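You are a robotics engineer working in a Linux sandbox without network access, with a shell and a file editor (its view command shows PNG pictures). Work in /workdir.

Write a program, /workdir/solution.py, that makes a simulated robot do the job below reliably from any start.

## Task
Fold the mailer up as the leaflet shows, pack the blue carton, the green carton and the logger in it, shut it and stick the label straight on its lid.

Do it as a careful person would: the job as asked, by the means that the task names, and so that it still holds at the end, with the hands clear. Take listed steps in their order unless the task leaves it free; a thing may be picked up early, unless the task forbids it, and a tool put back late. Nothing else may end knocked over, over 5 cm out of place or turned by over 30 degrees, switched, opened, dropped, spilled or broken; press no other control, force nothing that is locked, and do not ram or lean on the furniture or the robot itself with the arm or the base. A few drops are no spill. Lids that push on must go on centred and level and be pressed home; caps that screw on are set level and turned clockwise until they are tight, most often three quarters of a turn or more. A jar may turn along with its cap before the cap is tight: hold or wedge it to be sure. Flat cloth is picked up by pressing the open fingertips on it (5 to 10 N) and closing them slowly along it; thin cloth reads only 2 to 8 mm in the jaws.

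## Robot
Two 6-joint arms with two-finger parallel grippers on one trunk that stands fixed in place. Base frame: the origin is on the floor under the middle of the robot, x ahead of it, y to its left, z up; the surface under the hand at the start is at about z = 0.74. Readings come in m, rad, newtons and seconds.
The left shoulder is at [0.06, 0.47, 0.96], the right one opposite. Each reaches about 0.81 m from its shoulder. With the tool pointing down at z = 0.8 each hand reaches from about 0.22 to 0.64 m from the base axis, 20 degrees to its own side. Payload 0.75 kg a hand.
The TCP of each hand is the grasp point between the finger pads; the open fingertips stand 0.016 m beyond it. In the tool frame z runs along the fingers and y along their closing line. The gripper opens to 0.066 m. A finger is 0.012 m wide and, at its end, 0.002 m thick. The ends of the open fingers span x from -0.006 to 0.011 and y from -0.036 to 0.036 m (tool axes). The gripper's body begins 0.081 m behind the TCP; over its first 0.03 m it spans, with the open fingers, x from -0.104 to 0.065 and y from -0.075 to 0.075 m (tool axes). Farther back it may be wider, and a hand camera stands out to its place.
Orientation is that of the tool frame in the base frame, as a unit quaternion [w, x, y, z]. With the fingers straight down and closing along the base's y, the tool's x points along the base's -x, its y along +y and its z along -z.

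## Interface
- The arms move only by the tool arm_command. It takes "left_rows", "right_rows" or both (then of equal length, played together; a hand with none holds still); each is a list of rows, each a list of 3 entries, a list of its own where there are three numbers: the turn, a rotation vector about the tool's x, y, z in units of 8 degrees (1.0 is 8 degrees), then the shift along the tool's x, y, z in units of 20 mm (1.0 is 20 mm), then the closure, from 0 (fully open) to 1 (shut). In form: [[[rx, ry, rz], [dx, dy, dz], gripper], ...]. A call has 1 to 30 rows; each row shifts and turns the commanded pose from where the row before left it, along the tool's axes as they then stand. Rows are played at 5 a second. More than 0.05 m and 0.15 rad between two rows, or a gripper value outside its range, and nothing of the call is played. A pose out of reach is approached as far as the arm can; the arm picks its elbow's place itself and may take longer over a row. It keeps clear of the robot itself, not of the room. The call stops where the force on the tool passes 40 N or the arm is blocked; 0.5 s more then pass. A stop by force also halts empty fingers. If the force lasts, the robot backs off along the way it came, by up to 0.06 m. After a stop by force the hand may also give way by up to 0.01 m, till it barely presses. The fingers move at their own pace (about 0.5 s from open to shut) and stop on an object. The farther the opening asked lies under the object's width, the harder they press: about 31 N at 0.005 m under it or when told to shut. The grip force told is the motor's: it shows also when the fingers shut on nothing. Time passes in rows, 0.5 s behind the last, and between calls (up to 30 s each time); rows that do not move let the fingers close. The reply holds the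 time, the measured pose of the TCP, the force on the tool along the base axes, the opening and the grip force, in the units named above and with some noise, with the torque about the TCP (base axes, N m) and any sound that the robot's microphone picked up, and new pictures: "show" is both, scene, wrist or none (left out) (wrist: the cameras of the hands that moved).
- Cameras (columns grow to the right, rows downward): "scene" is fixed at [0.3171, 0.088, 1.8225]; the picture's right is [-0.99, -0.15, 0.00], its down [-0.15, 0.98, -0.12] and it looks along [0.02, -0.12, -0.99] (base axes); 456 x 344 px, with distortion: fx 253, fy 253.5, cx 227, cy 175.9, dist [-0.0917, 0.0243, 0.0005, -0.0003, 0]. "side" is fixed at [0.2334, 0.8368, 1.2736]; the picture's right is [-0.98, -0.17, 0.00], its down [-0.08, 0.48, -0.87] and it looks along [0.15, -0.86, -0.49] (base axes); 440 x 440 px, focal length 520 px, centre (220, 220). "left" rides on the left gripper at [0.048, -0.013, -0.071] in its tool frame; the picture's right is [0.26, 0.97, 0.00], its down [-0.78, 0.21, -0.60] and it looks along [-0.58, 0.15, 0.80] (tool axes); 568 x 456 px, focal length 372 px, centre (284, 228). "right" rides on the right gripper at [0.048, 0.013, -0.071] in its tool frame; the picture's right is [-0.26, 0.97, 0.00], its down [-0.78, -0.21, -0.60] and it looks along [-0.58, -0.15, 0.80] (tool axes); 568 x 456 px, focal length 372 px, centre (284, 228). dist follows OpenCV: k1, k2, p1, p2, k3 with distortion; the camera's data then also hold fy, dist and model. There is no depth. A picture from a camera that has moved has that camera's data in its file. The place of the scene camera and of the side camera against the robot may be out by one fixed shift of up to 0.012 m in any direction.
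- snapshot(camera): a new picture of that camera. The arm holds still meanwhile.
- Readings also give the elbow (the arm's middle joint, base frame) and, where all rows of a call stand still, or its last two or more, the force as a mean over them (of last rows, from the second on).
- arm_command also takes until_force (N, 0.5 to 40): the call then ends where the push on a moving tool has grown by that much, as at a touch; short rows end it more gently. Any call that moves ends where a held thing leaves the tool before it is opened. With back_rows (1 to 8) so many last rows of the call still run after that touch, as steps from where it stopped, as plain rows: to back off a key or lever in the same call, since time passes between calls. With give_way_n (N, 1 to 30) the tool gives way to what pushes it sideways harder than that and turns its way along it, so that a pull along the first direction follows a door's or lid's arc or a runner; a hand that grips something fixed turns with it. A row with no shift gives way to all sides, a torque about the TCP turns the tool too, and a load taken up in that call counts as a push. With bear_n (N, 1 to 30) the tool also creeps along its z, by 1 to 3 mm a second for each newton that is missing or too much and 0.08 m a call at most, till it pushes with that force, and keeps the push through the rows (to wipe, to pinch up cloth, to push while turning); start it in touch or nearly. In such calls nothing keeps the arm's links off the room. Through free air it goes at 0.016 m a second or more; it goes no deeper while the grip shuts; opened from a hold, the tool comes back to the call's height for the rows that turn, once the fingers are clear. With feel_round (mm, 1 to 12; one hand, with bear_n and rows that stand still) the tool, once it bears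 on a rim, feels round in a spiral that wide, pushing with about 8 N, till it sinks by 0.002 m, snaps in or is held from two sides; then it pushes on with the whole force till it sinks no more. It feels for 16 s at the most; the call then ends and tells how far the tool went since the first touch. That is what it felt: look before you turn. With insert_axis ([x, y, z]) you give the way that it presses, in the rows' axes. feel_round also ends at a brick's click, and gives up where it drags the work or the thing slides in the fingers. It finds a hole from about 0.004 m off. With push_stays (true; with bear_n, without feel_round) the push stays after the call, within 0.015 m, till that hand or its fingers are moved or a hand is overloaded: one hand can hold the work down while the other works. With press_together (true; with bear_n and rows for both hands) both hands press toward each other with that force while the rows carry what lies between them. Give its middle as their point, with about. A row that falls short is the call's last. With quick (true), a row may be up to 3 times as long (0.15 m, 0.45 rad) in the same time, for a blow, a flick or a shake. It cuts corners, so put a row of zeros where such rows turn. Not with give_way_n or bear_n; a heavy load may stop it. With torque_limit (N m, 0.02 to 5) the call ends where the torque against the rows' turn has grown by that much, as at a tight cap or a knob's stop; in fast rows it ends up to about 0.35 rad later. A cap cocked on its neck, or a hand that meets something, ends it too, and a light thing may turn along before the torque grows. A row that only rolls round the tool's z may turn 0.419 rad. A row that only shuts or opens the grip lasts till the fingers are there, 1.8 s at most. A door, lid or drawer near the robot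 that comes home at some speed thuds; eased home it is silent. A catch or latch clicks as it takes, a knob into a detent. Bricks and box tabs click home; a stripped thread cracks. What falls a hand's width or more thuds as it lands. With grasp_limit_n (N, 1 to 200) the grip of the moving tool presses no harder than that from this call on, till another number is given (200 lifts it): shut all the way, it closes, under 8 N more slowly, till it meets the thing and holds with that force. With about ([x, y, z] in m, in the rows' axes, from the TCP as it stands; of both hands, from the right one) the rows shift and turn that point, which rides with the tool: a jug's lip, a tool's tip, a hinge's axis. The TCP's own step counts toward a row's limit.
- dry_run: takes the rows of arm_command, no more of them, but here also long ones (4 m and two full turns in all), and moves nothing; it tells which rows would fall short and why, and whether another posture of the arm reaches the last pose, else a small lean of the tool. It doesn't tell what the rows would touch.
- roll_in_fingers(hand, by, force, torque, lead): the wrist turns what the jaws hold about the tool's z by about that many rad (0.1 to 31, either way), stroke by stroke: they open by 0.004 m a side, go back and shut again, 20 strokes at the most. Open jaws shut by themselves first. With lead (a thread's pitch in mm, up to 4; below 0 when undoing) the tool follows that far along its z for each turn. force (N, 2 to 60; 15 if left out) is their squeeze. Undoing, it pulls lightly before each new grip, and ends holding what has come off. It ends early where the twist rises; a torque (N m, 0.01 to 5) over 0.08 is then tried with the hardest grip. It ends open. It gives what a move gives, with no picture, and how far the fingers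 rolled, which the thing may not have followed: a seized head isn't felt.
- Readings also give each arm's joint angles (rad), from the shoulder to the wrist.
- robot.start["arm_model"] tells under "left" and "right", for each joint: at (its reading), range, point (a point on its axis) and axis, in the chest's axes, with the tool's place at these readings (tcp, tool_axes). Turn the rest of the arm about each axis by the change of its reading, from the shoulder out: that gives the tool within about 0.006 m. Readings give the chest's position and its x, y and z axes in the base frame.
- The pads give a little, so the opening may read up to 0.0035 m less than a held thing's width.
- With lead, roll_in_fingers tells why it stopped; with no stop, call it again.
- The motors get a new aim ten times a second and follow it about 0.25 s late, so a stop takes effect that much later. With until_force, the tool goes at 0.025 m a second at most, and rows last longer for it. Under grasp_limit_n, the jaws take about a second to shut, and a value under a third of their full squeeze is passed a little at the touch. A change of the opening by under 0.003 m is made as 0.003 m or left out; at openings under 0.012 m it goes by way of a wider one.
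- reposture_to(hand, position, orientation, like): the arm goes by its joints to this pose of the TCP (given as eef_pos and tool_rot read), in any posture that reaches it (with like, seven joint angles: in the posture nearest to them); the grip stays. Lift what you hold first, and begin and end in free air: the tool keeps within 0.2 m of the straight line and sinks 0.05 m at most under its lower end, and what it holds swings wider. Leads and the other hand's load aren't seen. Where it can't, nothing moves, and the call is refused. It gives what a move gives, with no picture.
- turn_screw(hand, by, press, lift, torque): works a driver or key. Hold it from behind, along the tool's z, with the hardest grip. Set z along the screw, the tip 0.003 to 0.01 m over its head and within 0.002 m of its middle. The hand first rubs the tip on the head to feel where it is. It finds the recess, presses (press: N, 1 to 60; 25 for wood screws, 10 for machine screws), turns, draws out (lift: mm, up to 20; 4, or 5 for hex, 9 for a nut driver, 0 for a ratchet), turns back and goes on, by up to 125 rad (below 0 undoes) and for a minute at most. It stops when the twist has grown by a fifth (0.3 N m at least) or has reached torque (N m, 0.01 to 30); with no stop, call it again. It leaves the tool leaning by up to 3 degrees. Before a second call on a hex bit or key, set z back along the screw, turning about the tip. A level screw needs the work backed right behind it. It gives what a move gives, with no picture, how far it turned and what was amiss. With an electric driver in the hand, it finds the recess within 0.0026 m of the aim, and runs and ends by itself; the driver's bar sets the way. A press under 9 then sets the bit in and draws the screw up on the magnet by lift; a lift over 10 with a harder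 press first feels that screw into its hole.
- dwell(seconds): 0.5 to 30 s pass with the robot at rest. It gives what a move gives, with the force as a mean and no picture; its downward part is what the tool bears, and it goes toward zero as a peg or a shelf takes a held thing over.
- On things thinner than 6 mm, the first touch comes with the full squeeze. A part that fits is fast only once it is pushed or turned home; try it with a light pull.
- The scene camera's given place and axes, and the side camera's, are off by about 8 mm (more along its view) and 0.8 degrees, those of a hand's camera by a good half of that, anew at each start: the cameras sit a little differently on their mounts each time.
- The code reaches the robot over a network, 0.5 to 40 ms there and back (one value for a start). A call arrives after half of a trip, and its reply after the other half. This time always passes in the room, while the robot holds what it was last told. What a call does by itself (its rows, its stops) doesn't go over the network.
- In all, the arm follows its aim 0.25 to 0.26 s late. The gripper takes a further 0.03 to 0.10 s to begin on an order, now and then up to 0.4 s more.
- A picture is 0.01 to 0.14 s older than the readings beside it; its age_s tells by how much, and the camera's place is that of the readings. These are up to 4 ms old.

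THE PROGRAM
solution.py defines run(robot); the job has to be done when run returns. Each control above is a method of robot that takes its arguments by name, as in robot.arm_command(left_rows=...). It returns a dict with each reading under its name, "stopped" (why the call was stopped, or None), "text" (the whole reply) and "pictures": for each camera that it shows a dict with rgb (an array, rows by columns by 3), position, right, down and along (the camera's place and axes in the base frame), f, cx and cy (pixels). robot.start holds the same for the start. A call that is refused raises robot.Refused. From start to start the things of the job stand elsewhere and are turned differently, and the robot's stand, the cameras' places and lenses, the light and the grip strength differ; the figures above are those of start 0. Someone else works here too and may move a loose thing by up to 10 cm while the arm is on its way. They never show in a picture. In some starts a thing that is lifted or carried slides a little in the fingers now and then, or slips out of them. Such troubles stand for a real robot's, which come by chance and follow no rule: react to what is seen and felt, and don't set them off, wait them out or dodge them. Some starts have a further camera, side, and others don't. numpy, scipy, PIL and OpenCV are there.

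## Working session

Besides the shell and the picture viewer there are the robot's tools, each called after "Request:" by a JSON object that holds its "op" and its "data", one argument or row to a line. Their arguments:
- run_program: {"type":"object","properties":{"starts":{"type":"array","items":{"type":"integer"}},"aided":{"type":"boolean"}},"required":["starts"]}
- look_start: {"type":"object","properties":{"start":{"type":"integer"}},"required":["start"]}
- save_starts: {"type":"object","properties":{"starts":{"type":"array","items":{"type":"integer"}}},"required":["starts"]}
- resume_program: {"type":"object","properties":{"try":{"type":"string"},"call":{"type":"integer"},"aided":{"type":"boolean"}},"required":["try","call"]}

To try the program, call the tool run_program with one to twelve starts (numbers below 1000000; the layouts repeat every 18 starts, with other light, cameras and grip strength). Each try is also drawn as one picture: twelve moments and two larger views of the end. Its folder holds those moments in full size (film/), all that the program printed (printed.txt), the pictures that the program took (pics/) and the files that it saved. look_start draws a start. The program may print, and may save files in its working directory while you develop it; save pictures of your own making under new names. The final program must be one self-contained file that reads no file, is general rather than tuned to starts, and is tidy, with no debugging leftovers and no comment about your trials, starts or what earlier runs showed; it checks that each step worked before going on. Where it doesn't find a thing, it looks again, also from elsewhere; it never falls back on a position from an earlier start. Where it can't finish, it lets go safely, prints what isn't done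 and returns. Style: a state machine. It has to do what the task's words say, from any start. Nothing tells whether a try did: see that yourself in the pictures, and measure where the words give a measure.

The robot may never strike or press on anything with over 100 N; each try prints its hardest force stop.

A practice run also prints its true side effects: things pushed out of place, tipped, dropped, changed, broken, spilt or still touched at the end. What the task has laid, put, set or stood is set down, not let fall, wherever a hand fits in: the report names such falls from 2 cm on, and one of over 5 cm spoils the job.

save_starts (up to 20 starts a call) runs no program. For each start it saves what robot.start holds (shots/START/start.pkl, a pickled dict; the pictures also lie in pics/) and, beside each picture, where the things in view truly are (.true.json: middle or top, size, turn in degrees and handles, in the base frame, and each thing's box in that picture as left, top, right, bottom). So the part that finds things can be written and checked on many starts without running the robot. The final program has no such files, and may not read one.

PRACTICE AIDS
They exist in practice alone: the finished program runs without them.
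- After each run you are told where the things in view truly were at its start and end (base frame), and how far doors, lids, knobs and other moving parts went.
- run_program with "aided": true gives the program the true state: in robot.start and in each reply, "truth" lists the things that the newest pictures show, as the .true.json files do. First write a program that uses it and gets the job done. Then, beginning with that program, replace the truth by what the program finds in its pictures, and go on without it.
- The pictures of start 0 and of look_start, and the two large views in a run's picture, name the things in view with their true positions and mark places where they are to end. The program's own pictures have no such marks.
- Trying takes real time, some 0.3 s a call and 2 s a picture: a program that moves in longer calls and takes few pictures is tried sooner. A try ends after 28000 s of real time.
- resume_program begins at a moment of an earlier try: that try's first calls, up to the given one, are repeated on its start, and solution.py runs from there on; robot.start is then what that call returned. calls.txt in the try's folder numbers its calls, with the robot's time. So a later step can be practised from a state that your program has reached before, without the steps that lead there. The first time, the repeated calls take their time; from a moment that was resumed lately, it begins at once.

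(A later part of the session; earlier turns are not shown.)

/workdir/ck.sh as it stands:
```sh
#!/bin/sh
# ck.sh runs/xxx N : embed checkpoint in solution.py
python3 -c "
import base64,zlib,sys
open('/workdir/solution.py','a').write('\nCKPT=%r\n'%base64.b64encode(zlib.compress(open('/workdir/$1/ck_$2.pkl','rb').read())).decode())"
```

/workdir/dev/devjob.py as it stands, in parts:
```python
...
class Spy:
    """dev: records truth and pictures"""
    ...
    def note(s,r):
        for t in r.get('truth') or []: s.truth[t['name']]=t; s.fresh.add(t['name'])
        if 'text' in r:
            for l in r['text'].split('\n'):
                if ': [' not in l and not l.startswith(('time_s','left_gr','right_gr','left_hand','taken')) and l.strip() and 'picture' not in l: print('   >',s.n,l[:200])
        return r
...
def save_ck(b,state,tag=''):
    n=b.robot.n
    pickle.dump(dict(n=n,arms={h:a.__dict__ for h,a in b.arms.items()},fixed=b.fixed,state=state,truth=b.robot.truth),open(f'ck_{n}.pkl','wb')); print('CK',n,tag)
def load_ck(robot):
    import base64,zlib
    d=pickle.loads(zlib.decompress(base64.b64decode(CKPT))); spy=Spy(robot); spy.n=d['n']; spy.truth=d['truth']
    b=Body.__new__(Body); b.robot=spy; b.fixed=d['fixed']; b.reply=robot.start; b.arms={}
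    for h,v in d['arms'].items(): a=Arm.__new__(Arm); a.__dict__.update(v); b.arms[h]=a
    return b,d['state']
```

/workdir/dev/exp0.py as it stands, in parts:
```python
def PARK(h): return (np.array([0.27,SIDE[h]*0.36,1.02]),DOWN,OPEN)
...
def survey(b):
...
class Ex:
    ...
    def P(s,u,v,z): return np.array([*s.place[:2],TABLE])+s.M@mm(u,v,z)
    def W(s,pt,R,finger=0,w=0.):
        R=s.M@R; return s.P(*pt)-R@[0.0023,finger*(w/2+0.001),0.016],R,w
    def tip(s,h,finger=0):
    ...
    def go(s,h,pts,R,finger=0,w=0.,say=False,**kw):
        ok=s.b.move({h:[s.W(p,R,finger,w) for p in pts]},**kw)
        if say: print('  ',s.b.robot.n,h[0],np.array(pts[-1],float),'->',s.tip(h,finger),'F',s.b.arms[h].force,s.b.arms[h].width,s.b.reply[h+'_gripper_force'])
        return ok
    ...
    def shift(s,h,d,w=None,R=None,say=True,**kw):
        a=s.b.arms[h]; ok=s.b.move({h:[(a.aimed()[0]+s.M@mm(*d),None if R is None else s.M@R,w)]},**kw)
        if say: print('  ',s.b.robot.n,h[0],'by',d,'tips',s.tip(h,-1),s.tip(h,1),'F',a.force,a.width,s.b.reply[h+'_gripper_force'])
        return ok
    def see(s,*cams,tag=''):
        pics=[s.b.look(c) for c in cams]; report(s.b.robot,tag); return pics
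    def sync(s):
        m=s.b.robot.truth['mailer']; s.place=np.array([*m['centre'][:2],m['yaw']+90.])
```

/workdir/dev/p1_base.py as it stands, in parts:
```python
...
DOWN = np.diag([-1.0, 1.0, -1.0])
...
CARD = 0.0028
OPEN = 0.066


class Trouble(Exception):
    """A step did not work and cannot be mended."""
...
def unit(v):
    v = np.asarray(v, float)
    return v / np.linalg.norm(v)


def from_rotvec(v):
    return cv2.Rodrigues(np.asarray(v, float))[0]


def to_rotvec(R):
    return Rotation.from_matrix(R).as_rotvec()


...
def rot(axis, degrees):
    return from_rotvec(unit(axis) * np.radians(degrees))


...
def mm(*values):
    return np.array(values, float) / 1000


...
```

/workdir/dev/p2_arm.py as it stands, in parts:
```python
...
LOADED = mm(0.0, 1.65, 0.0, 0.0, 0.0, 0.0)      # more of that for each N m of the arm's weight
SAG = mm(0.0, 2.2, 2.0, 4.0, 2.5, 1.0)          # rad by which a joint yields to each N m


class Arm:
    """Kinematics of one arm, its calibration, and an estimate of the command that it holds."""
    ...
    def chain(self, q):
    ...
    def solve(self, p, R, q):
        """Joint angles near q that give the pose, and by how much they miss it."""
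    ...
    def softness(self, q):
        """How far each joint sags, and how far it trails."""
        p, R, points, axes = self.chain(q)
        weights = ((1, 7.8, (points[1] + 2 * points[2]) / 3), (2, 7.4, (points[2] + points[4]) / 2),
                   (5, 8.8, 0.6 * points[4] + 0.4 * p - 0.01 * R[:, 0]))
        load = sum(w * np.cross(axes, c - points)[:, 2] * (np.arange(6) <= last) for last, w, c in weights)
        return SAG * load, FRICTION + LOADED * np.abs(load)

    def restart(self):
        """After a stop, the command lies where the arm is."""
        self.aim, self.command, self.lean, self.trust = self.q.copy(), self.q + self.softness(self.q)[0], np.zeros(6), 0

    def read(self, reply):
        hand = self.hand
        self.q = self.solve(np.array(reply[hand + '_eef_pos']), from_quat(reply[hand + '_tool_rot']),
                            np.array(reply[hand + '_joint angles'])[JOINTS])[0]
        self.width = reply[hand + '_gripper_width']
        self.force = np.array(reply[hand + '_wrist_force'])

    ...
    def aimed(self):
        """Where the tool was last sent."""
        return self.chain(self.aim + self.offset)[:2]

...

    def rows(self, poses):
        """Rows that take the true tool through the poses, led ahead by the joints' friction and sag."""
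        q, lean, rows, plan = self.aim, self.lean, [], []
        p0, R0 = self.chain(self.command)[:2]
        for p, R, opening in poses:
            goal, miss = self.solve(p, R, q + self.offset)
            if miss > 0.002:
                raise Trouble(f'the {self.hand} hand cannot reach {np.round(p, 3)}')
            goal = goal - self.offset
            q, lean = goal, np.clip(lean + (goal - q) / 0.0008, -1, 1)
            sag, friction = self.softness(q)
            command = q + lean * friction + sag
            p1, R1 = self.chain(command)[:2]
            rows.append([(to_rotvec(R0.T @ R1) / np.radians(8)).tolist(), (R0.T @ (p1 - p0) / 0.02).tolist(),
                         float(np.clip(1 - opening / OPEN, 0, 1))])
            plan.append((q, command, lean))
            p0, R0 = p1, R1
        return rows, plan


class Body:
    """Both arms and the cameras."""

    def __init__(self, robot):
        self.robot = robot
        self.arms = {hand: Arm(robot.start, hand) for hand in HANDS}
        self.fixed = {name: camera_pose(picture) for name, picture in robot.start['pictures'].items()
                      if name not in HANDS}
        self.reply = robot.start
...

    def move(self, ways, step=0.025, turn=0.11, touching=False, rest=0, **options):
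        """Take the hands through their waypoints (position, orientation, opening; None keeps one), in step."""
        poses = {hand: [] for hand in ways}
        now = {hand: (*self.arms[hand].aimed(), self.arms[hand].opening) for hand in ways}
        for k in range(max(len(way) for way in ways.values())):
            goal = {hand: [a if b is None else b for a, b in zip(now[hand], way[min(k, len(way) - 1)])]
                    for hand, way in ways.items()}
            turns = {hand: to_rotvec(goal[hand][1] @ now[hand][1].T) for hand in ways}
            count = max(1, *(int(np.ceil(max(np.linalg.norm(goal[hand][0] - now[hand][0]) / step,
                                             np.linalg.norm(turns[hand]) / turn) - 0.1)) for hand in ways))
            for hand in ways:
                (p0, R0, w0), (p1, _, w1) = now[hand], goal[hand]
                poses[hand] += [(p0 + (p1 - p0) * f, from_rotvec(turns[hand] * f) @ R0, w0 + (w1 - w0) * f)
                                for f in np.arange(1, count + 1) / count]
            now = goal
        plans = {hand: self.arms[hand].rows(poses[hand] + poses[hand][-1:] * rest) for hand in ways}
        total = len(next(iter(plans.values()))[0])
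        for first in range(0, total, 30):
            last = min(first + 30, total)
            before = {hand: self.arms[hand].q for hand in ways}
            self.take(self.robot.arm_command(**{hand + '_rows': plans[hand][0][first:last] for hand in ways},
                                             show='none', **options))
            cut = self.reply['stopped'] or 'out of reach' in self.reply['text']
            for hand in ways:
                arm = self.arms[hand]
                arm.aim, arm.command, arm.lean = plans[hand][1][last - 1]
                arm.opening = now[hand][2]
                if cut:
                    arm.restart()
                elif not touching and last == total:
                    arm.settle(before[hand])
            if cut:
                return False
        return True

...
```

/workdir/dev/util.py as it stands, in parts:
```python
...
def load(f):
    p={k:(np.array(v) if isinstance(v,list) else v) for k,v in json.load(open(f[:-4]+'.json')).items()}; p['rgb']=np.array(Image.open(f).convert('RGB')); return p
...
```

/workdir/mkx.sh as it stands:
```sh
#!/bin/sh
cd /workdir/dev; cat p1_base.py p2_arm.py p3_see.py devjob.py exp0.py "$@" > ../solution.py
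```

```bash
cd /workdir; cat > dev/t16.py <<'E'
import pickle
exec(open('/workdir/dev/p1_base.py').read()+open('/workdir/dev/p2_arm.py').read())
np.set_printoptions(linewidth=220,suppress=True,formatter={'float':lambda x:'%6.1f'%x})
d,log=pickle.load(open('/workdir/runs/012_start17/log.pkl','rb')); a=Arm.__new__(Arm); a.__dict__.update(d)
for L in log:
    print()
    for q,c,F,lean,tip,M in L:
        p0,R0,pts,ax=a.chain(q); J=np.vstack([np.cross(ax,p0-pts).T,ax.T])
        print(tip,'F',F,'M',np.array(M)*10,'E',(c-q-a.softness(q)[0])*1000,'tau',-J[:3].T@F)
E
python3 dev/t16.py; ls runs/012_start17/film
```

```text
[ 149.0 -218.5    2.1] F [   1.4    1.6    2.6] M [  -1.7    1.4    0.7] E [  -0.3   16.9    3.6   -2.0   -0.3    5.5] tau [  -0.3    1.8    1.5   -0.2    0.4    0.0]
[ 147.9 -219.3   -1.4] F [  -2.6   -1.8    2.5] M [  -1.1    1.3    0.7] E [   0.3   12.5    5.6   -1.7   -8.0    3.3] tau [  -0.0    0.7   -0.5    0.0   -0.6   -0.0]
[ 147.7 -219.2   -3.0] F [  -2.9   -0.7    4.4] M [  -1.4    1.0    0.7] E [  -0.1   13.8    3.1   -1.4   -8.1    0.6] tau [  -0.6    1.7    0.1   -0.2   -0.5   -0.0]
[ 147.8 -219.2   -3.1] F [  -4.8   -2.6    7.3] M [  -0.4    1.8   -0.3] E [  -0.0   17.4    1.3   -0.7  -12.0   -0.3] tau [  -0.3    2.7   -0.1   -0.1   -0.9   -0.0]
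[ 148.1 -219.1   -3.3] F [  -4.3   -2.9   17.7] M [  -3.1    4.2    1.0] E [   1.0   26.4   -7.7   -3.8  -14.1    4.0] tau [  -0.1    8.2    2.8   -0.3   -0.7   -0.0]
[ 148.1 -219.1   -3.4] F [ -16.1  -10.8   20.9] M [  -1.6    2.5    0.3] E [   1.0   34.5  -10.9   -2.5  -21.3    2.1] tau [  -0.2    7.0   -1.6   -0.1   -3.4   -0.0]
[ 148.3 -218.9   -3.5] F [ -19.2  -13.9   25.5] M [  -2.3    3.2    0.9] E [   1.8   42.5  -11.7   -3.8  -27.7    2.5] tau [   0.2    8.6   -1.9    0.0   -4.1   -0.0]
[ 148.3 -215.6   -3.0] F [   6.8    5.3    2.2] M [  -1.1    2.3    0.2] E [   0.0    0.0    0.0    0.0    0.0    0.0] tau [  -0.2    2.9    3.8   -0.3    1.7    0.0]

[ 134.6 -231.7   63.5] F [  -3.9   -3.3    9.6] M [  -9.2    3.4    0.8] E [   0.5   18.7   -2.9   -2.8    0.9   -8.5] tau [   0.3    3.9    0.8   -0.3   -1.0    0.0]
[ 135.5 -231.6   63.4] F [ -10.0   -4.6   14.7] M [ -15.3    2.1   -4.0] E [   0.7   21.9   -2.2    1.9   -0.3  -23.8] tau [  -0.9    5.4   -0.1   -0.2   -2.3    0.0]
[ 136.3 -232.2   63.3] F [ -11.0   -6.1   17.7] M [ -17.6    2.9   -5.0] E [   2.8   25.0   -2.7    6.6   -3.5  -39.9] tau [  -0.5    6.7    0.1   -0.3   -2.6    0.0]
[ 137.3 -232.0   63.3] F [ -11.9   -6.3   20.0] M [ -20.6    3.5   -5.8] E [   3.7   27.0    1.3   11.2   -7.8  -55.7] tau [  -0.7    7.6    0.4   -0.4   -2.9    0.0]
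[ 139.0 -232.2   63.7] F [ -14.5   -9.1   26.2] M [ -25.9    6.0   -6.3] E [   6.0   35.3    2.4   12.7  -10.7  -76.9] tau [  -0.2   10.2    0.9   -0.5   -3.5    0.0]
[ 140.3 -232.5   63.9] F [ -17.1   -9.6   31.4] M [ -30.5    8.2   -8.6] E [   8.9   43.3    1.2    9.3  -14.7  -91.1] tau [  -0.7   12.3    1.3   -0.8   -4.3    0.0]
[ 141.5 -232.8   64.6] F [  -1.6    0.2    1.7] M [  -3.3   -0.2   -1.0] E [   0.0    0.0   -0.0    0.0    0.0    0.0] tau [  -0.5    0.6   -0.1   -0.1   -0.4    0.0]

[ 138.0 -217.3    2.7] F [  -7.0   -1.9    5.1] M [  -1.7   -0.6   -2.4] E [  -6.4   15.5   -8.1  -65.9   -3.9   61.1] tau [  -1.3    1.3   -1.3   -0.0   -0.6   -0.0]
[ 138.0 -217.4    0.6] F [  -5.3   -2.3    5.8] M [  -3.9    2.4   -2.3] E [  -5.7   15.1   -6.1  -76.6   -8.5   70.4] tau [  -0.7    1.8   -0.6   -0.0   -0.3   -0.0]
[ 138.5 -217.8   -1.1] F [  -8.9   -4.5    8.4] M [  -1.2    0.4   -2.5] E [  -5.7   15.6   -6.1  -34.8   -7.5   26.4] tau [  -0.9    2.3   -1.6   -0.0   -0.8   -0.0]
[ 138.7 -217.7   -1.2] F [ -11.8   -5.2   13.2] M [  -1.5    1.3   -1.3] E [  -5.6   20.3   -6.0  -26.0  -12.3   17.6] tau [  -1.4    4.2   -1.4   -0.0   -0.7   -0.0]
[ 139.5 -217.1   -1.2] F [ -13.2   -8.2   19.4] M [  -4.0    4.5   -1.3] E [  -5.3   29.6   -7.2  -30.4  -15.8   23.9] tau [  -0.6    6.8   -0.8   -0.0   -0.5   -0.0]
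[ 139.7 -216.6   -1.2] F [ -21.3  -13.7   28.6] M [  -4.9    5.0   -1.6] E [  -3.7   39.5   -8.1  -78.3  -24.3   72.3] tau [  -0.8    9.5   -2.2   -0.0   -1.1   -0.0]
[ 139.8 -216.7   -1.0] F [  -4.0   -3.2    4.1] M [   0.6   -1.0   -0.6] E [   0.0    0.0    0.0    0.0   -0.0   -0.0] tau [   0.1    1.1   -0.9    0.0   -0.4   -0.0]
00_0s.png
01_7s.png
02_20s.png
03_25s.png
04_36s.png
05_42s.png
06_53s.png
07_60s.png
08_71s.png
09_77s.png
10_87s.png
11_87s.png
```

```bash
cd /workdir; cat > dev/e10.py <<'E'
def run(robot):
    b,place=load_ck(robot); e=Ex(b,place); log=[]
    for h,p,R in (('right',(150,-200),rot(X,5)@DOWN),('left',(150,200),rot(X,-25)@DOWN)):
        a=b.arms[h]; L=[]
        e.go(h,[(*p,120),(*p,12)],R); e.go(h,[(*p,4)],R,step=0.002)
        r=unit((e.P(*p,0)-a.points[0])*[1,1,0]); t=np.cross(Z,r)
        for d in [-3*Z]*4+[8*t]*3+[-8*t]*6+[8*t]*3+[4*r]*3+[-4*r]*6+[4*r]*3:
            ok=e.shift(h,d,touching=True,step=0.003,rest=3,say=False); L.append((a.q,a.command,np.array([a.force@r,a.force@t,a.force[2]]),a.force,e.tip(h),b.reply[h+'_moment']))
            if not ok: break
        log.append((a.__dict__,L)); e.go(h,[(*p,120)],R); b.move({h:[PARK(h)]})
    pickle.dump(log,open('log.pkl','wb'))
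E
./mkx.sh e10.py; ./ck.sh runs/011_start17 25
cat > dev/t16.py <<'E'
import pickle,sys
exec(open('/workdir/dev/p1_base.py').read()+open('/workdir/dev/p2_arm.py').read())
np.set_printoptions(linewidth=220,suppress=True,formatter={'float':lambda x:'%5.1f'%x})
for d,L in pickle.load(open(sys.argv[1]+'/log.pkl','rb')):
    print();a=Arm.__new__(Arm); a.__dict__.update(d); A=[];y=[]
    for q,c,Fr,F,tip,M in L:
        p0,R0,pts,ax=a.chain(q); J=np.vstack([np.cross(ax,p0-pts).T,ax.T]); E=c-q-a.softness(q)[0]
        print(tip,'Frtz',Fr,'E',E*1000,'tau',-J.T@np.r_[F,M]); P=np.linalg.inv(J.T)[:3]; A.append(np.c_[-P*E,np.eye(3)]); y.append(F)
    A=np.vstack(A); y=np.concatenate(y); c=np.linalg.lstsq(A,y,rcond=None)[0]; print(c,(y-A@c).std())
E
```

```text
(no output)
```

Request:
{"op": "resume_program", "data": {
  "try": "runs/011_start17",
  "call": 25
}}

```text
start 17: the program ran to its end; ended at 132 s after 55 calls; force stops 1, the hardest at 40 N; side effects: none; picture: runs/013_start17/film.png
truly, at the start (base frame, m): mailer middle [0.34, 0.048, 0.741], turned -90.0 degrees; blue carton middle [0.439, 0.474, 0.763], turned -26.0 degrees; mailer inside top [0.344, 0.048, 0.743], turned -90.0 degrees; green carton middle [0.406, 0.407, 0.758], turned -26.0 degrees; logger middle [0.374, 0.342, 0.757], turned -26.0 degrees; label middle [0.359, -0.316, 0.815], turned -83.0 degrees; mailer front wall middle [0.258, 0.048, 0.741], turned to -0.0 degrees (shut 90.0, open 0.0); mailer right front ear middle [0.26, -0.068, 0.741], turned to -0.0 degrees (shut 90.0, open 0.0); mailer right outer wall middle [0.34, -0.075, 0.741], turned to -0.0 degrees (shut 90.0, open 0.0); mailer right wall top middle [0.34, -0.106, 0.741], turned to 0.0 degrees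 (shut 90.0, open 0.0); mailer back wall middle [0.421, 0.049, 0.741], turned to -0.0 degrees (shut 90.0, open 0.0); mailer right inner wall middle [0.34, -0.136, 0.741], turned to 0.0 degrees (shut 90.0, open 0.0); mailer right back ear middle [0.42, -0.067, 0.741], turned to 0.0 degrees (shut 90.0, open 0.0); mailer left front ear middle [0.259, 0.164, 0.741], turned to -0.0 degrees (shut 90.0, open 0.0); mailer left outer wall middle [0.339, 0.172, 0.741], turned to -0.0 degrees (shut 90.0, open 0.0); mailer left wall top middle [0.339, 0.203, 0.741], turned to 0.0 degrees (shut 90.0, open 0.0)
truly, at the end (base frame, m): mailer middle [0.34, 0.048, 0.741], turned -90.0 degrees; blue carton middle [0.439, 0.474, 0.763], turned -26.0 degrees; mailer inside top [0.344, 0.048, 0.743], turned -90.0 degrees; green carton middle [0.406, 0.407, 0.758], turned -26.0 degrees; logger middle [0.374, 0.342, 0.757], turned -26.0 degrees; label middle [0.359, -0.316, 0.815], turned -83.0 degrees; label feeder middle [0.397, -0.311, 0.777], turned -83.0 degrees; sample board middle [0.406, 0.407, 0.744], turned -26.0 degrees; mailer left inner wall middle [0.339, 0.233, 0.741], turned to 0.0 degrees (shut 90.0, open 0.0); mailer left wall top middle [0.339, 0.203, 0.741], turned to 0.0 degrees (shut 90.0, open 0.0); mailer left front ear middle [0.259, 0.164, 0.741], turned to -0.0 degrees (shut 90.0, open 0.0); mailer left outer wall middle [0.339, 0.172, 0.741], turned to -0.0 degrees (shut 90.0, open 0.0); mailer right inner wall middle [0.34, -0.136, 0.741], turned to 0.0 degrees (shut 90.0, open 0.0); mailer left back ear middle [0.419, 0.165, 0.741], turned to 0.0 degrees (shut 90.0, open 0.0); mailer right wall top middle [0.34, -0.106, 0.741], turned to 0.0 degrees (shut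 90.0, open 0.0); mailer right front ear middle [0.26, -0.068, 0.741], turned to -0.0 degrees (shut 90.0, open 0.0)
truly, parts that move: mailer front wall turns from 90 (shut) to 0 (open) degrees: -0 at the start, -0 to -0 on the way, -0 at the end; mailer right front ear turns from 90 (shut) to 0 (open) degrees: -0 at the start, -0 to -0 on the way, -0 at the end; mailer right outer wall turns from 90 (shut) to 0 (open) degrees: -0 at the start, -0 to -0 on the way, -0 at the end; mailer right wall top turns from 90 (shut) to 0 (open) degrees: 0 at the start, 0 to 0 on the way, 0 at the end; mailer back wall turns from 90 (shut) to 0 (open) degrees: -0 at the start, -0 to -0 on the way, -0 at the end; mailer right inner wall turns from 90 (shut) to 0 (open) degrees: 0 at the start, 0 to 0 on the way, 0 at the end; mailer right back ear turns from 90 (shut) to 0 (open) degrees: 0 at the start, 0 to 0 on the way, 0 at the end; mailer left front ear turns from 90 (shut) to 0 (open) degrees: -0 at the start, -0 to -0 on the way, -0 at the end
   > 78 stops so far: 1, the hardest at 40 N
   > 78 stopped in row 3 (left hand): the force on the tool passed its limit at 40 N (the readings are from after the stop); the commanded pose is now the measured one
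   > 79 stops so far: 1, the hardest at 40 N
   > 80 stops so far: 1, the hardest at 40 N
```

```bash
cd /workdir; python3 dev/t16.py $(ls -d runs/* | tail -1)
```

```text
[146.2 -200.5  -1.7] Frtz [ -9.6  -0.6   2.9] E [  0.5  11.9   5.2  -2.8 -11.6   1.6] tau [  0.3  -0.6  -2.8   0.1  -2.1  -0.0]
[146.5 -200.5  -3.1] Frtz [ -8.0  -0.0   5.5] E [  0.4  15.5   3.1  -1.2 -12.7  -1.6] tau [  0.0   1.2  -1.5  -0.1  -1.7  -0.0]
[147.2 -199.6  -3.3] Frtz [ -7.5  -0.5  11.9] E [ -0.1  19.4   3.5  -1.6 -16.6  -0.2] tau [  0.2   4.5   0.2   0.1  -1.7  -0.0]
[147.2 -199.6  -3.4] Frtz [-15.1  -0.9  13.9] E [ -0.1  25.1  -0.3  -1.3 -21.9  -0.8] tau [  0.4   4.2  -1.8   0.1  -3.0  -0.0]
[147.2 -199.5  -3.3] Frtz [ -8.5  -2.1  11.2] E [ 13.7  15.5   8.2   0.0 -22.7   2.8] tau [  1.1   4.1  -0.2   0.3  -1.7  -0.1]
[147.2 -199.2  -3.2] Frtz [ -4.4  -3.4  10.6] E [ 26.7  13.5   9.7   3.2 -25.6   9.1] tau [  1.8   4.4   0.9   0.5  -1.1  -0.0]
[147.4 -199.3  -3.0] Frtz [-13.6  -5.4  12.1] E [ 39.9  21.3   2.2   9.4 -25.0  14.9] tau [  2.8   3.4  -1.9   0.8  -2.9   0.0]
[147.5 -199.2  -3.1] Frtz [ -0.5  -3.1  10.4] E [ 20.5  14.4   6.8  11.3 -17.6   4.5] tau [  1.5   5.1   2.2   0.6  -0.3   0.1]
[147.6 -199.2  -3.2] Frtz [  0.0  -0.8   8.4] E [  7.2  14.8   5.3   7.8 -12.8   2.0] tau [  0.3   4.1   1.9   0.2  -0.3   0.1]
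[147.8 -199.1  -3.2] Frtz [ -9.4  -0.5   9.8] E [ -5.3  24.2  -4.8   0.5  -8.8  -0.3] tau [  0.2   3.1  -0.9   0.1  -2.0   0.0]
[147.9 -199.1  -3.5] Frtz [-21.7   2.0  12.0] E [-18.7  25.0  -7.5  -3.8 -11.0  -3.4] tau [ -1.2   2.0  -4.4  -0.3  -4.2  -0.0]
[148.1 -199.1  -3.4] Frtz [-18.5   3.4  10.7] E [-31.2  24.6  -6.8 -10.5 -11.9  -0.2] tau [ -2.0   1.9  -3.7  -0.5  -3.6   0.0]
[149.5 -199.5  -3.5] Frtz [-15.5   6.3  10.2] E [-42.6  24.4  -6.9 -14.7  -8.9   2.8] tau [ -3.5   2.1  -2.9  -1.0  -3.2   0.0]
[159.8 -208.4  -3.1] Frtz [ 10.9   0.4  -2.3] E [ -2.3  -9.0  10.2  -6.4  -2.7   9.2] tau [ -0.3   0.7   3.0  -0.3   1.9  -0.0]
[160.0 -208.4  -3.1] Frtz [ 14.2  -1.2  -2.7] E [ 11.2  -8.8  10.3  -3.4  -1.3   8.1] tau [  0.5   1.2   4.1  -0.0   2.6  -0.0]
[151.7 -197.5  -3.2] Frtz [  9.4  -0.4  -2.4] E [  0.2 -10.3  13.2  -1.5  -5.6   5.6] tau [  0.2   0.6   2.6   0.1   1.8   0.0]
[152.4 -196.9  -3.2] Frtz [-18.3  -0.3  11.0] E [  0.9  26.4  -8.9  -3.1  -5.0   7.5] tau [  0.1   2.3  -3.4   0.1  -3.5   0.0]
[154.1 -195.6  -3.3] Frtz [-20.7   0.1  11.9] E [  0.9  27.4 -11.0  -3.1 -11.1   5.9] tau [ -0.2   2.1  -4.0   0.1  -4.1   0.0]
[157.3 -192.7  -3.4] Frtz [-20.8  -0.4  13.2] E [  0.2  26.2  -9.0  -3.3 -11.8   5.7] tau [  0.1   2.9  -3.6   0.1  -4.0  -0.0]
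[157.6 -192.5  -3.1] Frtz [ 13.0   0.3  -2.6] E [ -1.1  -9.8  11.6  -0.1  -4.7   0.3] tau [ -0.1   1.0   3.5  -0.1   2.3   0.0]
[155.6 -194.1  -2.7] Frtz [ 14.6  -0.8  -3.3] E [ -1.4 -11.8  17.6   1.4  -5.7  -1.9] tau [  0.6   1.0   4.0   0.0   2.7  -0.1]
[152.7 -196.7  -3.1] Frtz [ 14.9  -0.5  -3.7] E [ -1.3 -12.7  18.4   1.6  -5.4  -1.8] tau [  0.3   0.8   4.0  -0.0   2.7  -0.0]
[149.5 -198.9  -2.9] Frtz [ 15.0  -0.1  -2.7] E [ -2.4 -12.1  18.5   2.0  -5.9  -2.9] tau [  0.1   1.4   4.4  -0.1   2.8   0.0]
[146.3 -201.4  -2.9] Frtz [ 15.1  -0.1  -3.8] E [ -3.2 -10.9  16.0   3.5  -2.9  -2.4] tau [  0.1   0.9   4.2  -0.0   2.8   0.0]
[143.2 -203.7  -3.0] Frtz [ 13.8   1.0  -4.1] E [ -4.4 -10.1  14.3   5.2  -0.2  -4.4] tau [ -0.5   0.5   3.7  -0.1   2.5   0.0]
[142.8 -204.0  -3.3] Frtz [-16.1  -0.5   9.7] E [ -2.6  26.6 -10.1   0.8  -2.5   4.3] tau [  0.2   1.9  -3.2   0.2  -3.0   0.1]
[144.3 -202.7  -3.2] Frtz [-20.9   0.8  11.5] E [ -1.7  27.4 -10.9  -1.9 -11.2  -2.6] tau [ -0.6   1.9  -4.4   0.0  -4.0   0.1]
[148.0 -200.0  -3.2] Frtz [-21.4  -1.2  12.3] E [ -1.0  25.6  -7.3  -2.1 -13.0  -4.1] tau [  0.5   2.2  -4.3   0.3  -4.2   0.0]
[102.6 214.2  40.0 1008.0   5.5 -77.2   2.1   0.9   1.4] 1.8891121187687028

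[150.3 200.0   1.1] Frtz [ -6.6  -1.7   3.4] E [ -1.0  14.7  -8.1  -3.1  -1.6   3.1] tau [ -0.9   0.1  -2.0   0.2  -1.5   0.0]
[150.6 200.3  -1.1] Frtz [ -7.2  -1.3   5.2] E [ -0.1  15.9  -6.8  -1.5  -4.6   3.9] tau [ -0.6   0.9  -1.7   0.3  -1.5   0.1]
[150.7 200.3  -1.3] Frtz [-14.2  -1.8  12.1] E [  0.7  22.5  -8.6  -1.5  -7.9  -3.1] tau [ -0.6   2.9  -2.7   0.2  -2.7  -0.1]
[150.8 200.3  -1.4] Frtz [-18.0  -0.8  17.5] E [  0.8  29.1  -9.0   2.4 -12.9  -8.4] tau [ -0.1   4.8  -2.8   0.4  -3.2  -0.0]
[150.9 200.2  -1.2] Frtz [-13.7  -3.0  14.8] E [-15.5  30.0 -11.0  -4.7  -5.2 -15.4] tau [ -1.1   4.3  -1.9  -0.0  -2.6  -0.1]
[150.8 199.8  -1.4] Frtz [-15.2  -6.5  14.9] E [-29.9  27.7  -9.1 -10.8 -11.1 -12.7] tau [ -2.7   4.0  -2.7  -0.4  -3.4  -0.2]
[150.9 199.9  -1.5] Frtz [-16.3  -9.6  16.2] E [-45.8  26.3  -6.2  -8.1 -15.9 -12.0] tau [ -4.3   4.3  -3.0  -0.7  -4.0  -0.1]
[151.2 200.3  -1.4] Frtz [  4.0  -1.4   3.0] E [-24.4  -1.4   4.4  -8.7 -14.6  -0.0] tau [ -0.9   1.8   1.8  -0.7  -0.1   0.0]
[151.4 200.7  -1.3] Frtz [  3.1   0.8   2.1] E [ -7.3  -1.4   5.0  -8.5 -14.2   7.1] tau [  0.2   1.3   1.4  -0.3   0.1  -0.0]
[151.3 200.9  -1.3] Frtz [  3.0   3.2   2.2] E [  7.1  -0.2   5.0  -0.9 -12.1  -0.0] tau [  1.4   1.5   1.7  -0.2   0.5  -0.1]
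[151.3 201.0  -1.3] Frtz [  0.6   4.7   2.5] E [ 23.4  -0.6   6.4   2.4 -13.6   5.3] tau [  2.1   1.2   0.9   0.1   0.2  -0.1]
[144.1 183.5  -1.0] Frtz [  4.1   1.1  -0.9] E [ -1.2   0.6   6.1   2.4  -5.0   5.8] tau [  0.3   0.2   1.2  -0.1   0.5   0.1]
[144.2 183.7  -1.4] Frtz [  4.5   3.1   0.9] E [ 16.5  -1.5   8.9   3.6  -9.7   7.2] tau [  1.3   1.2   1.9  -0.1   0.7   0.1]
[144.4 183.6  -1.3] Frtz [-13.6  -1.8  14.1] E [ -2.0  26.1  -4.1  -8.2  -6.5   0.9] tau [ -0.8   4.0  -1.9   0.0  -2.5  -0.1]
[144.4 183.5  -1.2] Frtz [-11.2  -3.8  12.3] E [-17.5  26.8  -7.4 -16.4  -2.7  -7.2] tau [ -1.7   3.7  -1.5  -0.3  -2.3  -0.1]
[144.5 183.4  -1.2] Frtz [-10.6  -6.3  11.9] E [-33.0  24.8  -3.6 -16.4  -7.9 -14.6] tau [ -2.8   3.6  -1.5  -0.7  -2.5  -0.2]
[144.5 183.4  -1.4] Frtz [-19.3  -4.8  17.3] E [-26.9  28.9 -12.2 -12.4 -14.2  -2.9] tau [ -2.2   4.5  -3.4  -0.1  -3.9  -0.1]
[144.6 183.4  -1.5] Frtz [-25.5  -5.1  22.5] E [-24.8  32.2 -19.1  -8.3 -22.9   2.5] tau [ -2.4   5.6  -4.7   0.1  -5.1  -0.1]
[144.2 183.4  -1.0] Frtz [ -0.8  -1.7   5.2] E [  0.0  -0.0   0.0  -0.0  -0.0  -0.0] tau [ -0.8   2.5   1.0  -0.5  -0.3   0.1]
[ 56.8 197.1  95.1 -11.9  18.5   7.3   0.4   0.7   1.6] 1.9532872600629305
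```

```bash
cd /workdir; python3 - <<'E'
s=open('dev/p2_arm.py').read()
s=s.replace('''SAG = mm(0.0, 2.2, 2.0, 4.0, 2.5, 1.0)          # rad by which a joint yields to each N m
''','''SAG = mm(0.0, 2.2, 2.0, 4.0, 2.5, 1.0)          # rad by which a joint yields to each N m of that weight
STIFFNESS = np.array([80.0, 250, 200, 70, 60, 12])     # N m for each rad
NO_PUSH = np.zeros(3)
''')
s=s.replace('''        self.aim, self.command, self.lean, self.trust = self.q.copy(), self.q + self.softness(self.q)[0], np.zeros(6), 0
''','''        self.aim, self.wound, self.command = self.q, self.q, self.q + self.softness(self.q)[0]
        self.lean, self.push, self.trust = np.zeros(6), NO_PUSH, 0
''')
a=s.index('    def rows'); b=s.index('class Body')
s=s[:a]+'''    def rows(self, poses):
        """Rows that take the true tool through the poses, led ahead by the joints' friction, sag and push."""
        q, wound, lean, rows, plan = self.aim, self.wound, self.lean, [], []
        p0, R0 = self.chain(self.command)[:2]
        for p, R, opening, push in poses:
            q, miss = self.solve(p, R, q + self.offset)
            if miss > 0.002:
                raise Trouble(f'the {self.hand} hand cannot reach {np.round(p, 3)}')
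            points, axes = self.chain(q)[2:]
            q = q - self.offset
            goal = q + np.cross(axes, p + TIP * R[:, 2] - points) @ push / STIFFNESS
            wound, lean = goal, np.clip(lean + (goal - wound) / 0.0008, -1, 1)
            sag, friction = self.softness(q)
            command = wound + lean * friction + sag
            p1, R1 = self.chain(command)[:2]
            rows.append([(to_rotvec(R0.T @ R1) / np.radians(8)).tolist(), (R0.T @ (p1 - p0) / 0.02).tolist(),
                         float(np.clip(1 - opening / OPEN, 0, 1))])
            plan.append((q, wound, command, lean, push))
            p0, R0 = p1, R1
        return rows, plan


'''+s[b:]
a=s.index('    def move'); b=s.index('        plans = ')
s=s[:a]+'''    def move(self, ways, step=0.025, turn=0.11, touching=False, rest=0, **options):
        """Take the hands, in step, through their waypoints: position, orientation, opening and, if any, push."""
        poses = {hand: [] for hand in ways}
        now = {hand: (*self.arms[hand].aimed(), self.arms[hand].opening, self.arms[hand].push) for hand in ways}
        for k in range(max(len(way) for way in ways.values())):
            goal = {hand: [a if b is None else b for a, b in zip(now[hand], (*way[min(k, len(way) - 1)], NO_PUSH))]
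                    for hand, way in ways.items()}
            turns = {hand: to_rotvec(goal[hand][1] @ now[hand][1].T) for hand in ways}
            count = max(1, *(int(np.ceil(max(np.linalg.norm(goal[hand][0] - now[hand][0]) / step,
                                             np.linalg.norm(goal[hand][3] - now[hand][3]) / 4,
                                             np.linalg.norm(turns[hand]) / turn) - 0.1)) for hand in ways))
            for hand in ways:
                (p0, R0, w0, f0), (p1, _, w1, f1) = now[hand], goal[hand]
                poses[hand] += [(p0 + (p1 - p0) * t, from_rotvec(turns[hand] * t) @ R0, w0 + (w1 - w0) * t, f0 + (f1 - f0) * t)
                                for t in np.arange(1, count + 1) / count]
            now = goal
'''+s[b:]
s=s.replace("arm.aim, arm.command, arm.lean = plans","arm.aim, arm.wound, arm.command, arm.lean, arm.push = plans")
s=s.replace("elif not touching and last == total:","elif not touching and not arm.push.any() and last == total:")
open('dev/p2_arm.py','w').write(s)
s=open('dev/p1_base.py').read()
s=s.replace("OPEN = 0.066\n","OPEN = 0.066\nTIP = 0.016\n"); open('dev/p1_base.py','w').write(s)
s=open('dev/exp0.py').read()
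s=s.replace("R=s.M@R; return s.P(*pt)-R@[0.0023,finger*(w/2+0.001),0.016],R,w","R=s.M@R; return s.P(*pt[:3])-R@[0.0023,finger*(w/2+0.001),0.016],R,w,(s.M@np.array(pt[3:],float) if len(pt)>3 else NO_PUSH)")
open('dev/exp0.py','w').write(s)
s=open('dev/devjob.py').read()
s=s.replace("and 'picture' not in l:","and 'picture' not in l and 'stops so far' not in l:")
open('dev/devjob.py','w').write(s)
E
cat > dev/e9.py <<'E'
def run(robot):
    spy=Spy(robot); b=Body(spy); place,pics=survey(b); e=Ex(b,place)
    save_ck(b,place)
    RL=rot(X,-15)@DOWN
    e.go('left',[(30,30,80),(30,30,12)],RL,say=True); e.go('left',[(30,30,2),(30,30,2,0,0,-15)],RL,step=0.004,touching=True,say=True)
    e.see('scene'); e.sync(); save_ck(b,e.place,'held')
    R=rot(X,20)@DOWN; w=OPEN; u=77
    def arc(a,r,f): c,s=np.cos(np.radians(a)),np.sin(np.radians(a)); return (u,-92.4-r*c,r*s,0,f*c,-f*s)
    e.go('right',[(u,-148,120),(u,-148,10)],R,-1,w,say=True)
    e.go('right',[(u,-147,-1)],R,-1,w,say=True,step=0.002,touching=True)
    e.go('right',[(u,-142,-1),(u,-142,-1,0,4,0)],R,-1,w,say=True,step=0.002,touching=True); e.see('right')
    e.go('right',[arc(a,49.6,4) for a in (5,10,15,20,25,30)],R,-1,w,say=True,step=0.005,touching=True); e.see('right')
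    e.go('right',[arc(a,49.6,2) for a in (35,40,45)],R,-1,w,say=True,step=0.005,touching=True); e.see('right','side')
    e.go('right',[(u,-150,35)],R,-1,w,say=True); e.see('right')
    for a in (60,90,110,130,150):
        e.go('right',[(u,-150,6),arc(10,35,0)]+[arc(k,35,0) for k in range(20,a+1,10)],R,-1,w,step=0.006); e.see('right',tag=f'at {a}')
        e.go('right',[arc(k,35,0) for k in range(a,19,-10)]+[(u,-150,20)],R,-1,w,step=0.01); e.see('right',tag='free')
    e.see('side')
E
./mkx.sh e9.py
```

```text
(no output)
```

Request:
{"op": "run_program", "data": {
  "starts": [17],
  "aided": true
}}

```text
start 17: the program ran to its end; ended at 91 s after 60 calls; force stops 0; side effects: wj mailer is still touched; picture: runs/014_start17/film.png
truly, at the start (base frame, m): mailer middle [0.34, 0.048, 0.741], turned -90.0 degrees; blue carton middle [0.439, 0.474, 0.763], turned -26.0 degrees; mailer inside top [0.344, 0.048, 0.743], turned -90.0 degrees; green carton middle [0.406, 0.407, 0.758], turned -26.0 degrees; logger middle [0.374, 0.342, 0.757], turned -26.0 degrees; label middle [0.359, -0.316, 0.815], turned -83.0 degrees; mailer front wall middle [0.258, 0.048, 0.741], turned to -0.0 degrees (shut 90.0, open 0.0); mailer right front ear middle [0.26, -0.068, 0.741], turned to -0.0 degrees (shut 90.0, open 0.0); mailer right outer wall middle [0.34, -0.075, 0.741], turned to -0.0 degrees (shut 90.0, open 0.0); mailer right wall top middle [0.34, -0.106, 0.741], turned to 0.0 degrees (shut 90.0, open 0.0); mailer back wall middle [0.421, 0.049, 0.741], turned to -0.0 degrees (shut 90.0, open 0.0); mailer right inner wall middle [0.34, -0.136, 0.741], turned to 0.0 degrees (shut 90.0, open 0.0); mailer right back ear middle [0.42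, -0.067, 0.741], turned to 0.0 degrees (shut 90.0, open 0.0); mailer left front ear middle [0.259, 0.164, 0.741], turned to -0.0 degrees (shut 90.0, open 0.0); mailer left outer wall middle [0.339, 0.172, 0.741], turned to -0.0 degrees (shut 90.0, open 0.0); mailer left wall top middle [0.339, 0.203, 0.741], turned to 0.0 degrees (shut 90.0, open 0.0)
truly, at the end (base frame, m): mailer middle [0.339, 0.049, 0.741], turned -90.0 degrees; blue carton middle [0.439, 0.474, 0.763], turned -26.0 degrees; mailer inside top [0.343, 0.049, 0.743], turned -90.0 degrees; green carton middle [0.406, 0.407, 0.758], turned -26.0 degrees; logger middle [0.374, 0.342, 0.757], turned -26.0 degrees; label middle [0.359, -0.316, 0.815], turned -83.0 degrees; mailer right back ear middle [0.42, -0.067, 0.742], turned to 0.1 degrees (shut 90.0, open 0.0); mailer back wall middle [0.421, 0.049, 0.741], turned to 0.0 degrees (shut 90.0, open 0.0); mailer right outer wall middle [0.34, -0.075, 0.742], turned to 0.0 degrees (shut 90.0, open 0.0); mailer left outer wall middle [0.339, 0.172, 0.741], turned to 0.0 degrees (shut 90.0, open 0.0); mailer left back ear middle [0.419, 0.165, 0.742], turned to 0.0 degrees (shut 90.0, open 0.0); mailer right lid wing middle [0.502, -0.055, 0.742], turned to -0.0 degrees (shut 90.0, open 0.0); mailer right wall top middle [0.34, -0.106, 0.742], turned to -0.0 degrees (shut 90.0, open 0.0); mailer right inner wall middle [0.34, -0.136, 0.742], turned to -0.0 degrees (shut 90.0, open 0.0); mailer front wall middle [0.258, 0.048, 0.742], turned to 0.0 degrees (shut 90.0, open 0.0); mailer left wall top middle [0.339, 0.203, 0.742], turned to -0.0 degrees (shut 90.0, open 0.0)
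truly, parts that move: mailer front wall turns from 90 (shut) to 0 (open) degrees: -0 at the start, -0 to -0 on the way, 0 at the end; mailer right front ear turns from 90 (shut) to 0 (open) degrees: -0 at the start, -0 to -0 on the way, -0 at the end; mailer right outer wall turns from 90 (shut) to 0 (open) degrees: -0 at the start, -0 to -0 on the way, 0 at the end; mailer right wall top turns from 90 (shut) to 0 (open) degrees: 0 at the start, 0 to 0 on the way, -0 at the end; mailer back wall turns from 90 (shut) to 0 (open) degrees: -0 at the start, -0 to -0 on the way, 0 at the end; mailer right inner wall turns from 90 (shut) to 0 (open) degrees: 0 at the start, 0 to 0 on the way, -0 at the end; mailer right back ear turns from 90 (shut) to 0 (open) degrees: 0 at the start, 0 to 0.3 on the way, 0.1 at the end; mailer left front ear turns from 90 (shut) to 0 (open) degrees: -0 at the start, -0 to -0 on the way, 0 at the end
coarse [332.  70.   0.] 0.9732885710115312
place [340.3  48.7  -0.3] 1.6452367305755615
left [ 2.2  0.5 -0.4 -4.4 -1.4  0.4] [ 47.7 -12.5 -64.9]
right [-1.2  0.6 -0.4  2.   1.4  2.1] [ 39.2  15.2 -65.9]
CK 25 
   26 l [30. 30. 12.] -> [28.7 31.  11.5] F [ 1.4 -0.6  3.2] 0.0 25.5
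   27 l [ 30.  30.   2.   0.   0. -15.] -> [28.8 31.5  0.4] F [ 6.1 -5.  20.7] 0.0 25.4
[28]   | [0.34, 0.048, 0.741] 0.0 tilt 0
CK 28 held
   29 r [  77. -148.   10.] -> [  75.8 -147.5   10.2] F [2.1 0.7 3.1] 0.066 0.0
   30 r [  77. -147.   -1.] -> [  77.  -146.    -0.4] F [-6.3 -5.5  3.1] 0.066 0.1
   31 r [  77. -142.   -1.    0.    4.    0.] -> [  79.1 -141.9    0.5] F [-1.1 -5.5 -4.6] 0.066 0.2
[32]   | [0.34, 0.048, 0.741] 0.0 tilt 0
   33 r [  77.  -135.4   24.8    0.     3.5   -2. ] -> [  72.6 -128.4   23.7] F [ 0.  -0.5 -6.4] 0.066 0.0
[34]   | [0.34, 0.049, 0.741] 0.0 tilt 0
   35 r [  77.  -127.5   35.1    0.     1.4   -1.4] -> [  74.9 -125.6   34. ] F [-2.2 -3.3 -3.2] 0.066 0.1
[37]   | [0.34, 0.049, 0.741] 0.0 tilt 0
   38 r [  77. -150.   35.] -> [  79.4 -151.    35.8] F [ 9.   8.4 -4.7] 0.066 0.0
[39]   | [0.34, 0.049, 0.741] 0.0 tilt 0
[41] at 60  | [0.34, 0.049, 0.741] 0.0 tilt 0
[43] free  | [0.34, 0.049, 0.741] 0.0 tilt 0
[45] at 90  | [0.34, 0.049, 0.741] 0.0 tilt 0
[47] free  | [0.34, 0.049, 0.741] 0.0 tilt 0
[49] at 110  | [0.339, 0.049, 0.741] 0.0 tilt 0
[51] free  | [0.339, 0.049, 0.741] 0.0 tilt 0
[53] at 130  | [0.339, 0.049, 0.741] 0.0 tilt 0
[55] free  | [0.339, 0.049, 0.741] 0.0 tilt 0
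[57] at 150  | [0.339, 0.049, 0.741] 0.0 tilt 0
[59] free  | [0.339, 0.049, 0.741] 0.0 tilt 0
[60]   | [0.339, 0.049, 0.741] 0.0 tilt 0
```

```bash
cd /workdir; cat > dev/e9.py <<'E'
def run(robot):
    b,place=load_ck(robot); e=Ex(b,place)
    R=rot(X,20)@DOWN; w=OPEN; u=77
    e.go('right',[(u,-148,120),(u,-148,10)],R,-1,w,say=True)
    e.go('right',[(u,-147,-1),(u,-147,-2,0,0,-5)],R,-1,w,say=True,step=0.002,touching=True); z0=e.tip('right',-1)[2]
    def arc(a,r,f): c,s=np.cos(np.radians(a)),np.sin(np.radians(a)); return (u,-92.4-r*c,z0+r*s,0,f*c,-f*s)
    e.go('right',[(u,-147,z0),(u,-142,z0,0,0,-.5),(u,-142,z0,0,4,-1)],R,-1,w,say=True,step=0.002,touching=True); e.see('right')
    e.go('right',[arc(a,49.6,4) for a in (5,10,15,20,25,30)],R,-1,w,say=True,step=0.005,touching=True); e.see('right')
    e.go('right',[arc(a,49.6,2) for a in (35,40,45)],R,-1,w,say=True,step=0.005,touching=True); e.see('right','side')
    e.go('right',[(u,-150,35)],R,-1,w,say=True); e.see('right')
    if b.robot.truth['mailer right back ear']['now']<5: return
    for a in (60,90,110,130,150):
        e.go('right',[(u,-150,3),arc(7,35,0)]+[arc(k,35,0) for k in range(20,a+1,10)],R,-1,w,step=0.006); e.see('right',tag=f'at {a}')
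        e.go('right',[arc(k,35,0) for k in range(a,19,-10)]+[(u,-150,20)],R,-1,w,step=0.01); e.see('right',tag='free')
    e.see('side')
E
./mkx.sh e9.py; ./ck.sh runs/014_start17 28
```

```text
(no output)
```

Request:
{"op": "resume_program", "data": {
  "try": "runs/014_start17",
  "call": 28,
  "aided": true
}}

```text
start 17: the program ran to its end; ended at 56 s after 11 calls; force stops 0; side effects: wj mailer is still touched; picture: runs/015_start17/film.png
truly, at the start (base frame, m): mailer middle [0.34, 0.048, 0.741], turned -90.0 degrees; blue carton middle [0.439, 0.474, 0.763], turned -26.0 degrees; mailer inside top [0.344, 0.048, 0.743], turned -90.0 degrees; green carton middle [0.406, 0.407, 0.758], turned -26.0 degrees; logger middle [0.374, 0.342, 0.757], turned -26.0 degrees; label middle [0.359, -0.316, 0.815], turned -83.0 degrees; mailer front wall middle [0.258, 0.048, 0.741], turned to -0.0 degrees (shut 90.0, open 0.0); mailer right front ear middle [0.26, -0.068, 0.741], turned to -0.0 degrees (shut 90.0, open 0.0); mailer right outer wall middle [0.34, -0.075, 0.741], turned to -0.0 degrees (shut 90.0, open 0.0); mailer right wall top middle [0.34, -0.106, 0.741], turned to 0.0 degrees (shut 90.0, open 0.0); mailer back wall middle [0.421, 0.049, 0.741], turned to -0.0 degrees (shut 90.0, open 0.0); mailer right inner wall middle [0.34, -0.136, 0.741], turned to 0.0 degrees (shut 90.0, open 0.0); mailer right back ear middle [0.42, -0.067, 0.741], turned to 0.0 degrees (shut 90.0, open 0.0); mailer left front ear middle [0.259, 0.164, 0.741], turned to -0.0 degrees (shut 90.0, open 0.0); mailer left outer wall middle [0.339, 0.172, 0.741], turned to -0.0 degrees (shut 90.0, open 0.0); mailer left wall top middle [0.339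, 0.203, 0.741], turned to 0.0 degrees (shut 90.0, open 0.0)
truly, at the end (base frame, m): mailer middle [0.34, 0.049, 0.741], turned -90.0 degrees; blue carton middle [0.439, 0.474, 0.763], turned -26.0 degrees; mailer inside top [0.344, 0.049, 0.743], turned -90.0 degrees; green carton middle [0.406, 0.407, 0.758], turned -26.0 degrees; logger middle [0.374, 0.342, 0.757], turned -26.0 degrees; label middle [0.359, -0.316, 0.815], turned -83.0 degrees; mailer right back ear middle [0.42, -0.067, 0.742], turned to 0.0 degrees (shut 90.0, open 0.0); mailer back wall middle [0.421, 0.049, 0.741], turned to 0.0 degrees (shut 90.0, open 0.0); mailer left outer wall middle [0.339, 0.172, 0.741], turned to 0.0 degrees (shut 90.0, open 0.0); mailer left back ear middle [0.419, 0.165, 0.741], turned to 0.0 degrees (shut 90.0, open 0.0); mailer right outer wall middle [0.34, -0.075, 0.742], turned to 0.0 degrees (shut 90.0, open 0.0); mailer right lid wing middle [0.502, -0.055, 0.742], turned to -0.0 degrees (shut 90.0, open 0.0); mailer right wall top middle [0.34, -0.106, 0.742], turned to -0.0 degrees (shut 90.0, open 0.0); mailer front wall middle [0.258, 0.048, 0.742], turned to 0.0 degrees (shut 90.0, open 0.0); mailer right inner wall middle [0.34, -0.136, 0.742], turned to -0.0 degrees (shut 90.0, open 0.0); mailer left wall top middle [0.339, 0.203, 0.742], turned to -0.0 degrees (shut 90.0, open 0.0)
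truly, parts that move: mailer front wall turns from 90 (shut) to 0 (open) degrees: -0 at the start, -0 to -0 on the way, 0 at the end; mailer right front ear turns from 90 (shut) to 0 (open) degrees: -0 at the start, -0 to -0 on the way, -0 at the end; mailer right outer wall turns from 90 (shut) to 0 (open) degrees: -0 at the start, -0 to -0 on the way, 0 at the end; mailer right wall top turns from 90 (shut) to 0 (open) degrees: 0 at the start, 0 to 0 on the way, -0 at the end; mailer back wall turns from 90 (shut) to 0 (open) degrees: -0 at the start, -0 to -0 on the way, 0 at the end; mailer right inner wall turns from 90 (shut) to 0 (open) degrees: 0 at the start, 0 to 0 on the way, -0 at the end; mailer right back ear turns from 90 (shut) to 0 (open) degrees: 0 at the start, 0 to 0.4 on the way, 0 at the end; mailer left front ear turns from 90 (shut) to 0 (open) degrees: -0 at the start, -0 to -0 on the way, 0 at the end
   29 r [  77. -148.   10.] -> [  75.5 -147.5   10.1] F [1.1 1.5 2.9] 0.066 0.1
   30 r [  77. -147.   -2.    0.    0.   -5.] -> [  77.7 -145.5   -1.9] F [ 1.6  1.1 12.2] 0.065 0.1
   31 r [  77.  -142.    -1.9    0.     4.    -1. ] -> [  77.1 -141.7   -0.5] F [-4.7 -9.2 -1.7] 0.066 0.0
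[32]   | [0.34, 0.049, 0.741] 0.0 tilt 0
   33 r [  77.  -135.4   22.9    0.     3.5   -2. ] -> [  71.6 -128.7   22.2] F [-0.2 -0.2 -6.8] 0.066 0.1
[34]   | [0.34, 0.049, 0.741] 0.0 tilt 0
   35 r [  77.  -127.5   33.2    0.     1.4   -1.4] -> [  74.8 -124.2   33.3] F [-3.7 -3.7 -2.9] 0.066 0.1
[37]   | [0.34, 0.049, 0.741] 0.0 tilt 0
   38 r [  77. -150.   35.] -> [  79.4 -150.3   35.1] F [ 9.3  8.  -4.8] 0.066 0.0
[39]   | [0.34, 0.049, 0.741] 0.0 tilt 0
```

```bash
cd /workdir; cat > dev/e9.py <<'E'
def run(robot):
    b,place=load_ck(robot); e=Ex(b,place)
    for lean,f,quick in ((5,6,0),(5,6,1),(5,3,1),(20,6,1)):
        R=rot(X,lean)@DOWN; w=OPEN; u=77; print(lean,f,quick)
        e.go('right',[(u,-150,60),(u,-148,10)],R,-1,w)
        e.go('right',[(u,-147,-1),(u,-147,-2,0,0,-4)],R,-1,w,say=True,step=0.002,touching=True); z0=e.tip('right',-1)[2]
        def arc(a,r,f): c,s=np.cos(np.radians(a)),np.sin(np.radians(a)); return (u,-92.4-r*c,z0+r*s,0,f*c,-f*s)
        e.go('right',[(u,-142,z0,0,2,-2),(u,-142,z0,0,f,-2)],R,-1,w,say=True,step=0.002,touching=True); e.see('right')
        for A in ([(5,10,15,20,25,30)] if quick else [[a] for a in (2,4,6,9,12,16,20,25,30)]):
            e.go('right',[arc(a,49.6,f) for a in A],R,-1,w,say=True,step=0.005,touching=True); e.see('right')
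        if b.robot.truth['mailer right back ear']['now']>5: break
        e.go('right',[(u,-150,35)],R,-1,w); e.see('right'); e.sync()
    e.go('right',[arc(a,49.6,2) for a in (35,40,45)],R,-1,w,say=True,step=0.005,touching=True); e.see('right','side')
    e.go('right',[(u,-150,35)],R,-1,w,say=True); e.see('right')
    if b.robot.truth['mailer right back ear']['now']<5: return
    for a in (60,90,110,130,150):
        e.go('right',[(u,-150,3),arc(7,35,0)]+[arc(k,35,0) for k in range(20,a+1,10)],R,-1,w,step=0.006); e.see('right',tag=f'at {a}')
        e.go('right',[arc(k,35,0) for k in range(a,19,-10)]+[(u,-150,20)],R,-1,w,step=0.01); e.see('right',tag='free')
    e.see('side')
E
./mkx.sh e9.py; ./ck.sh runs/014_start17 28
```

```text
(no output)
```

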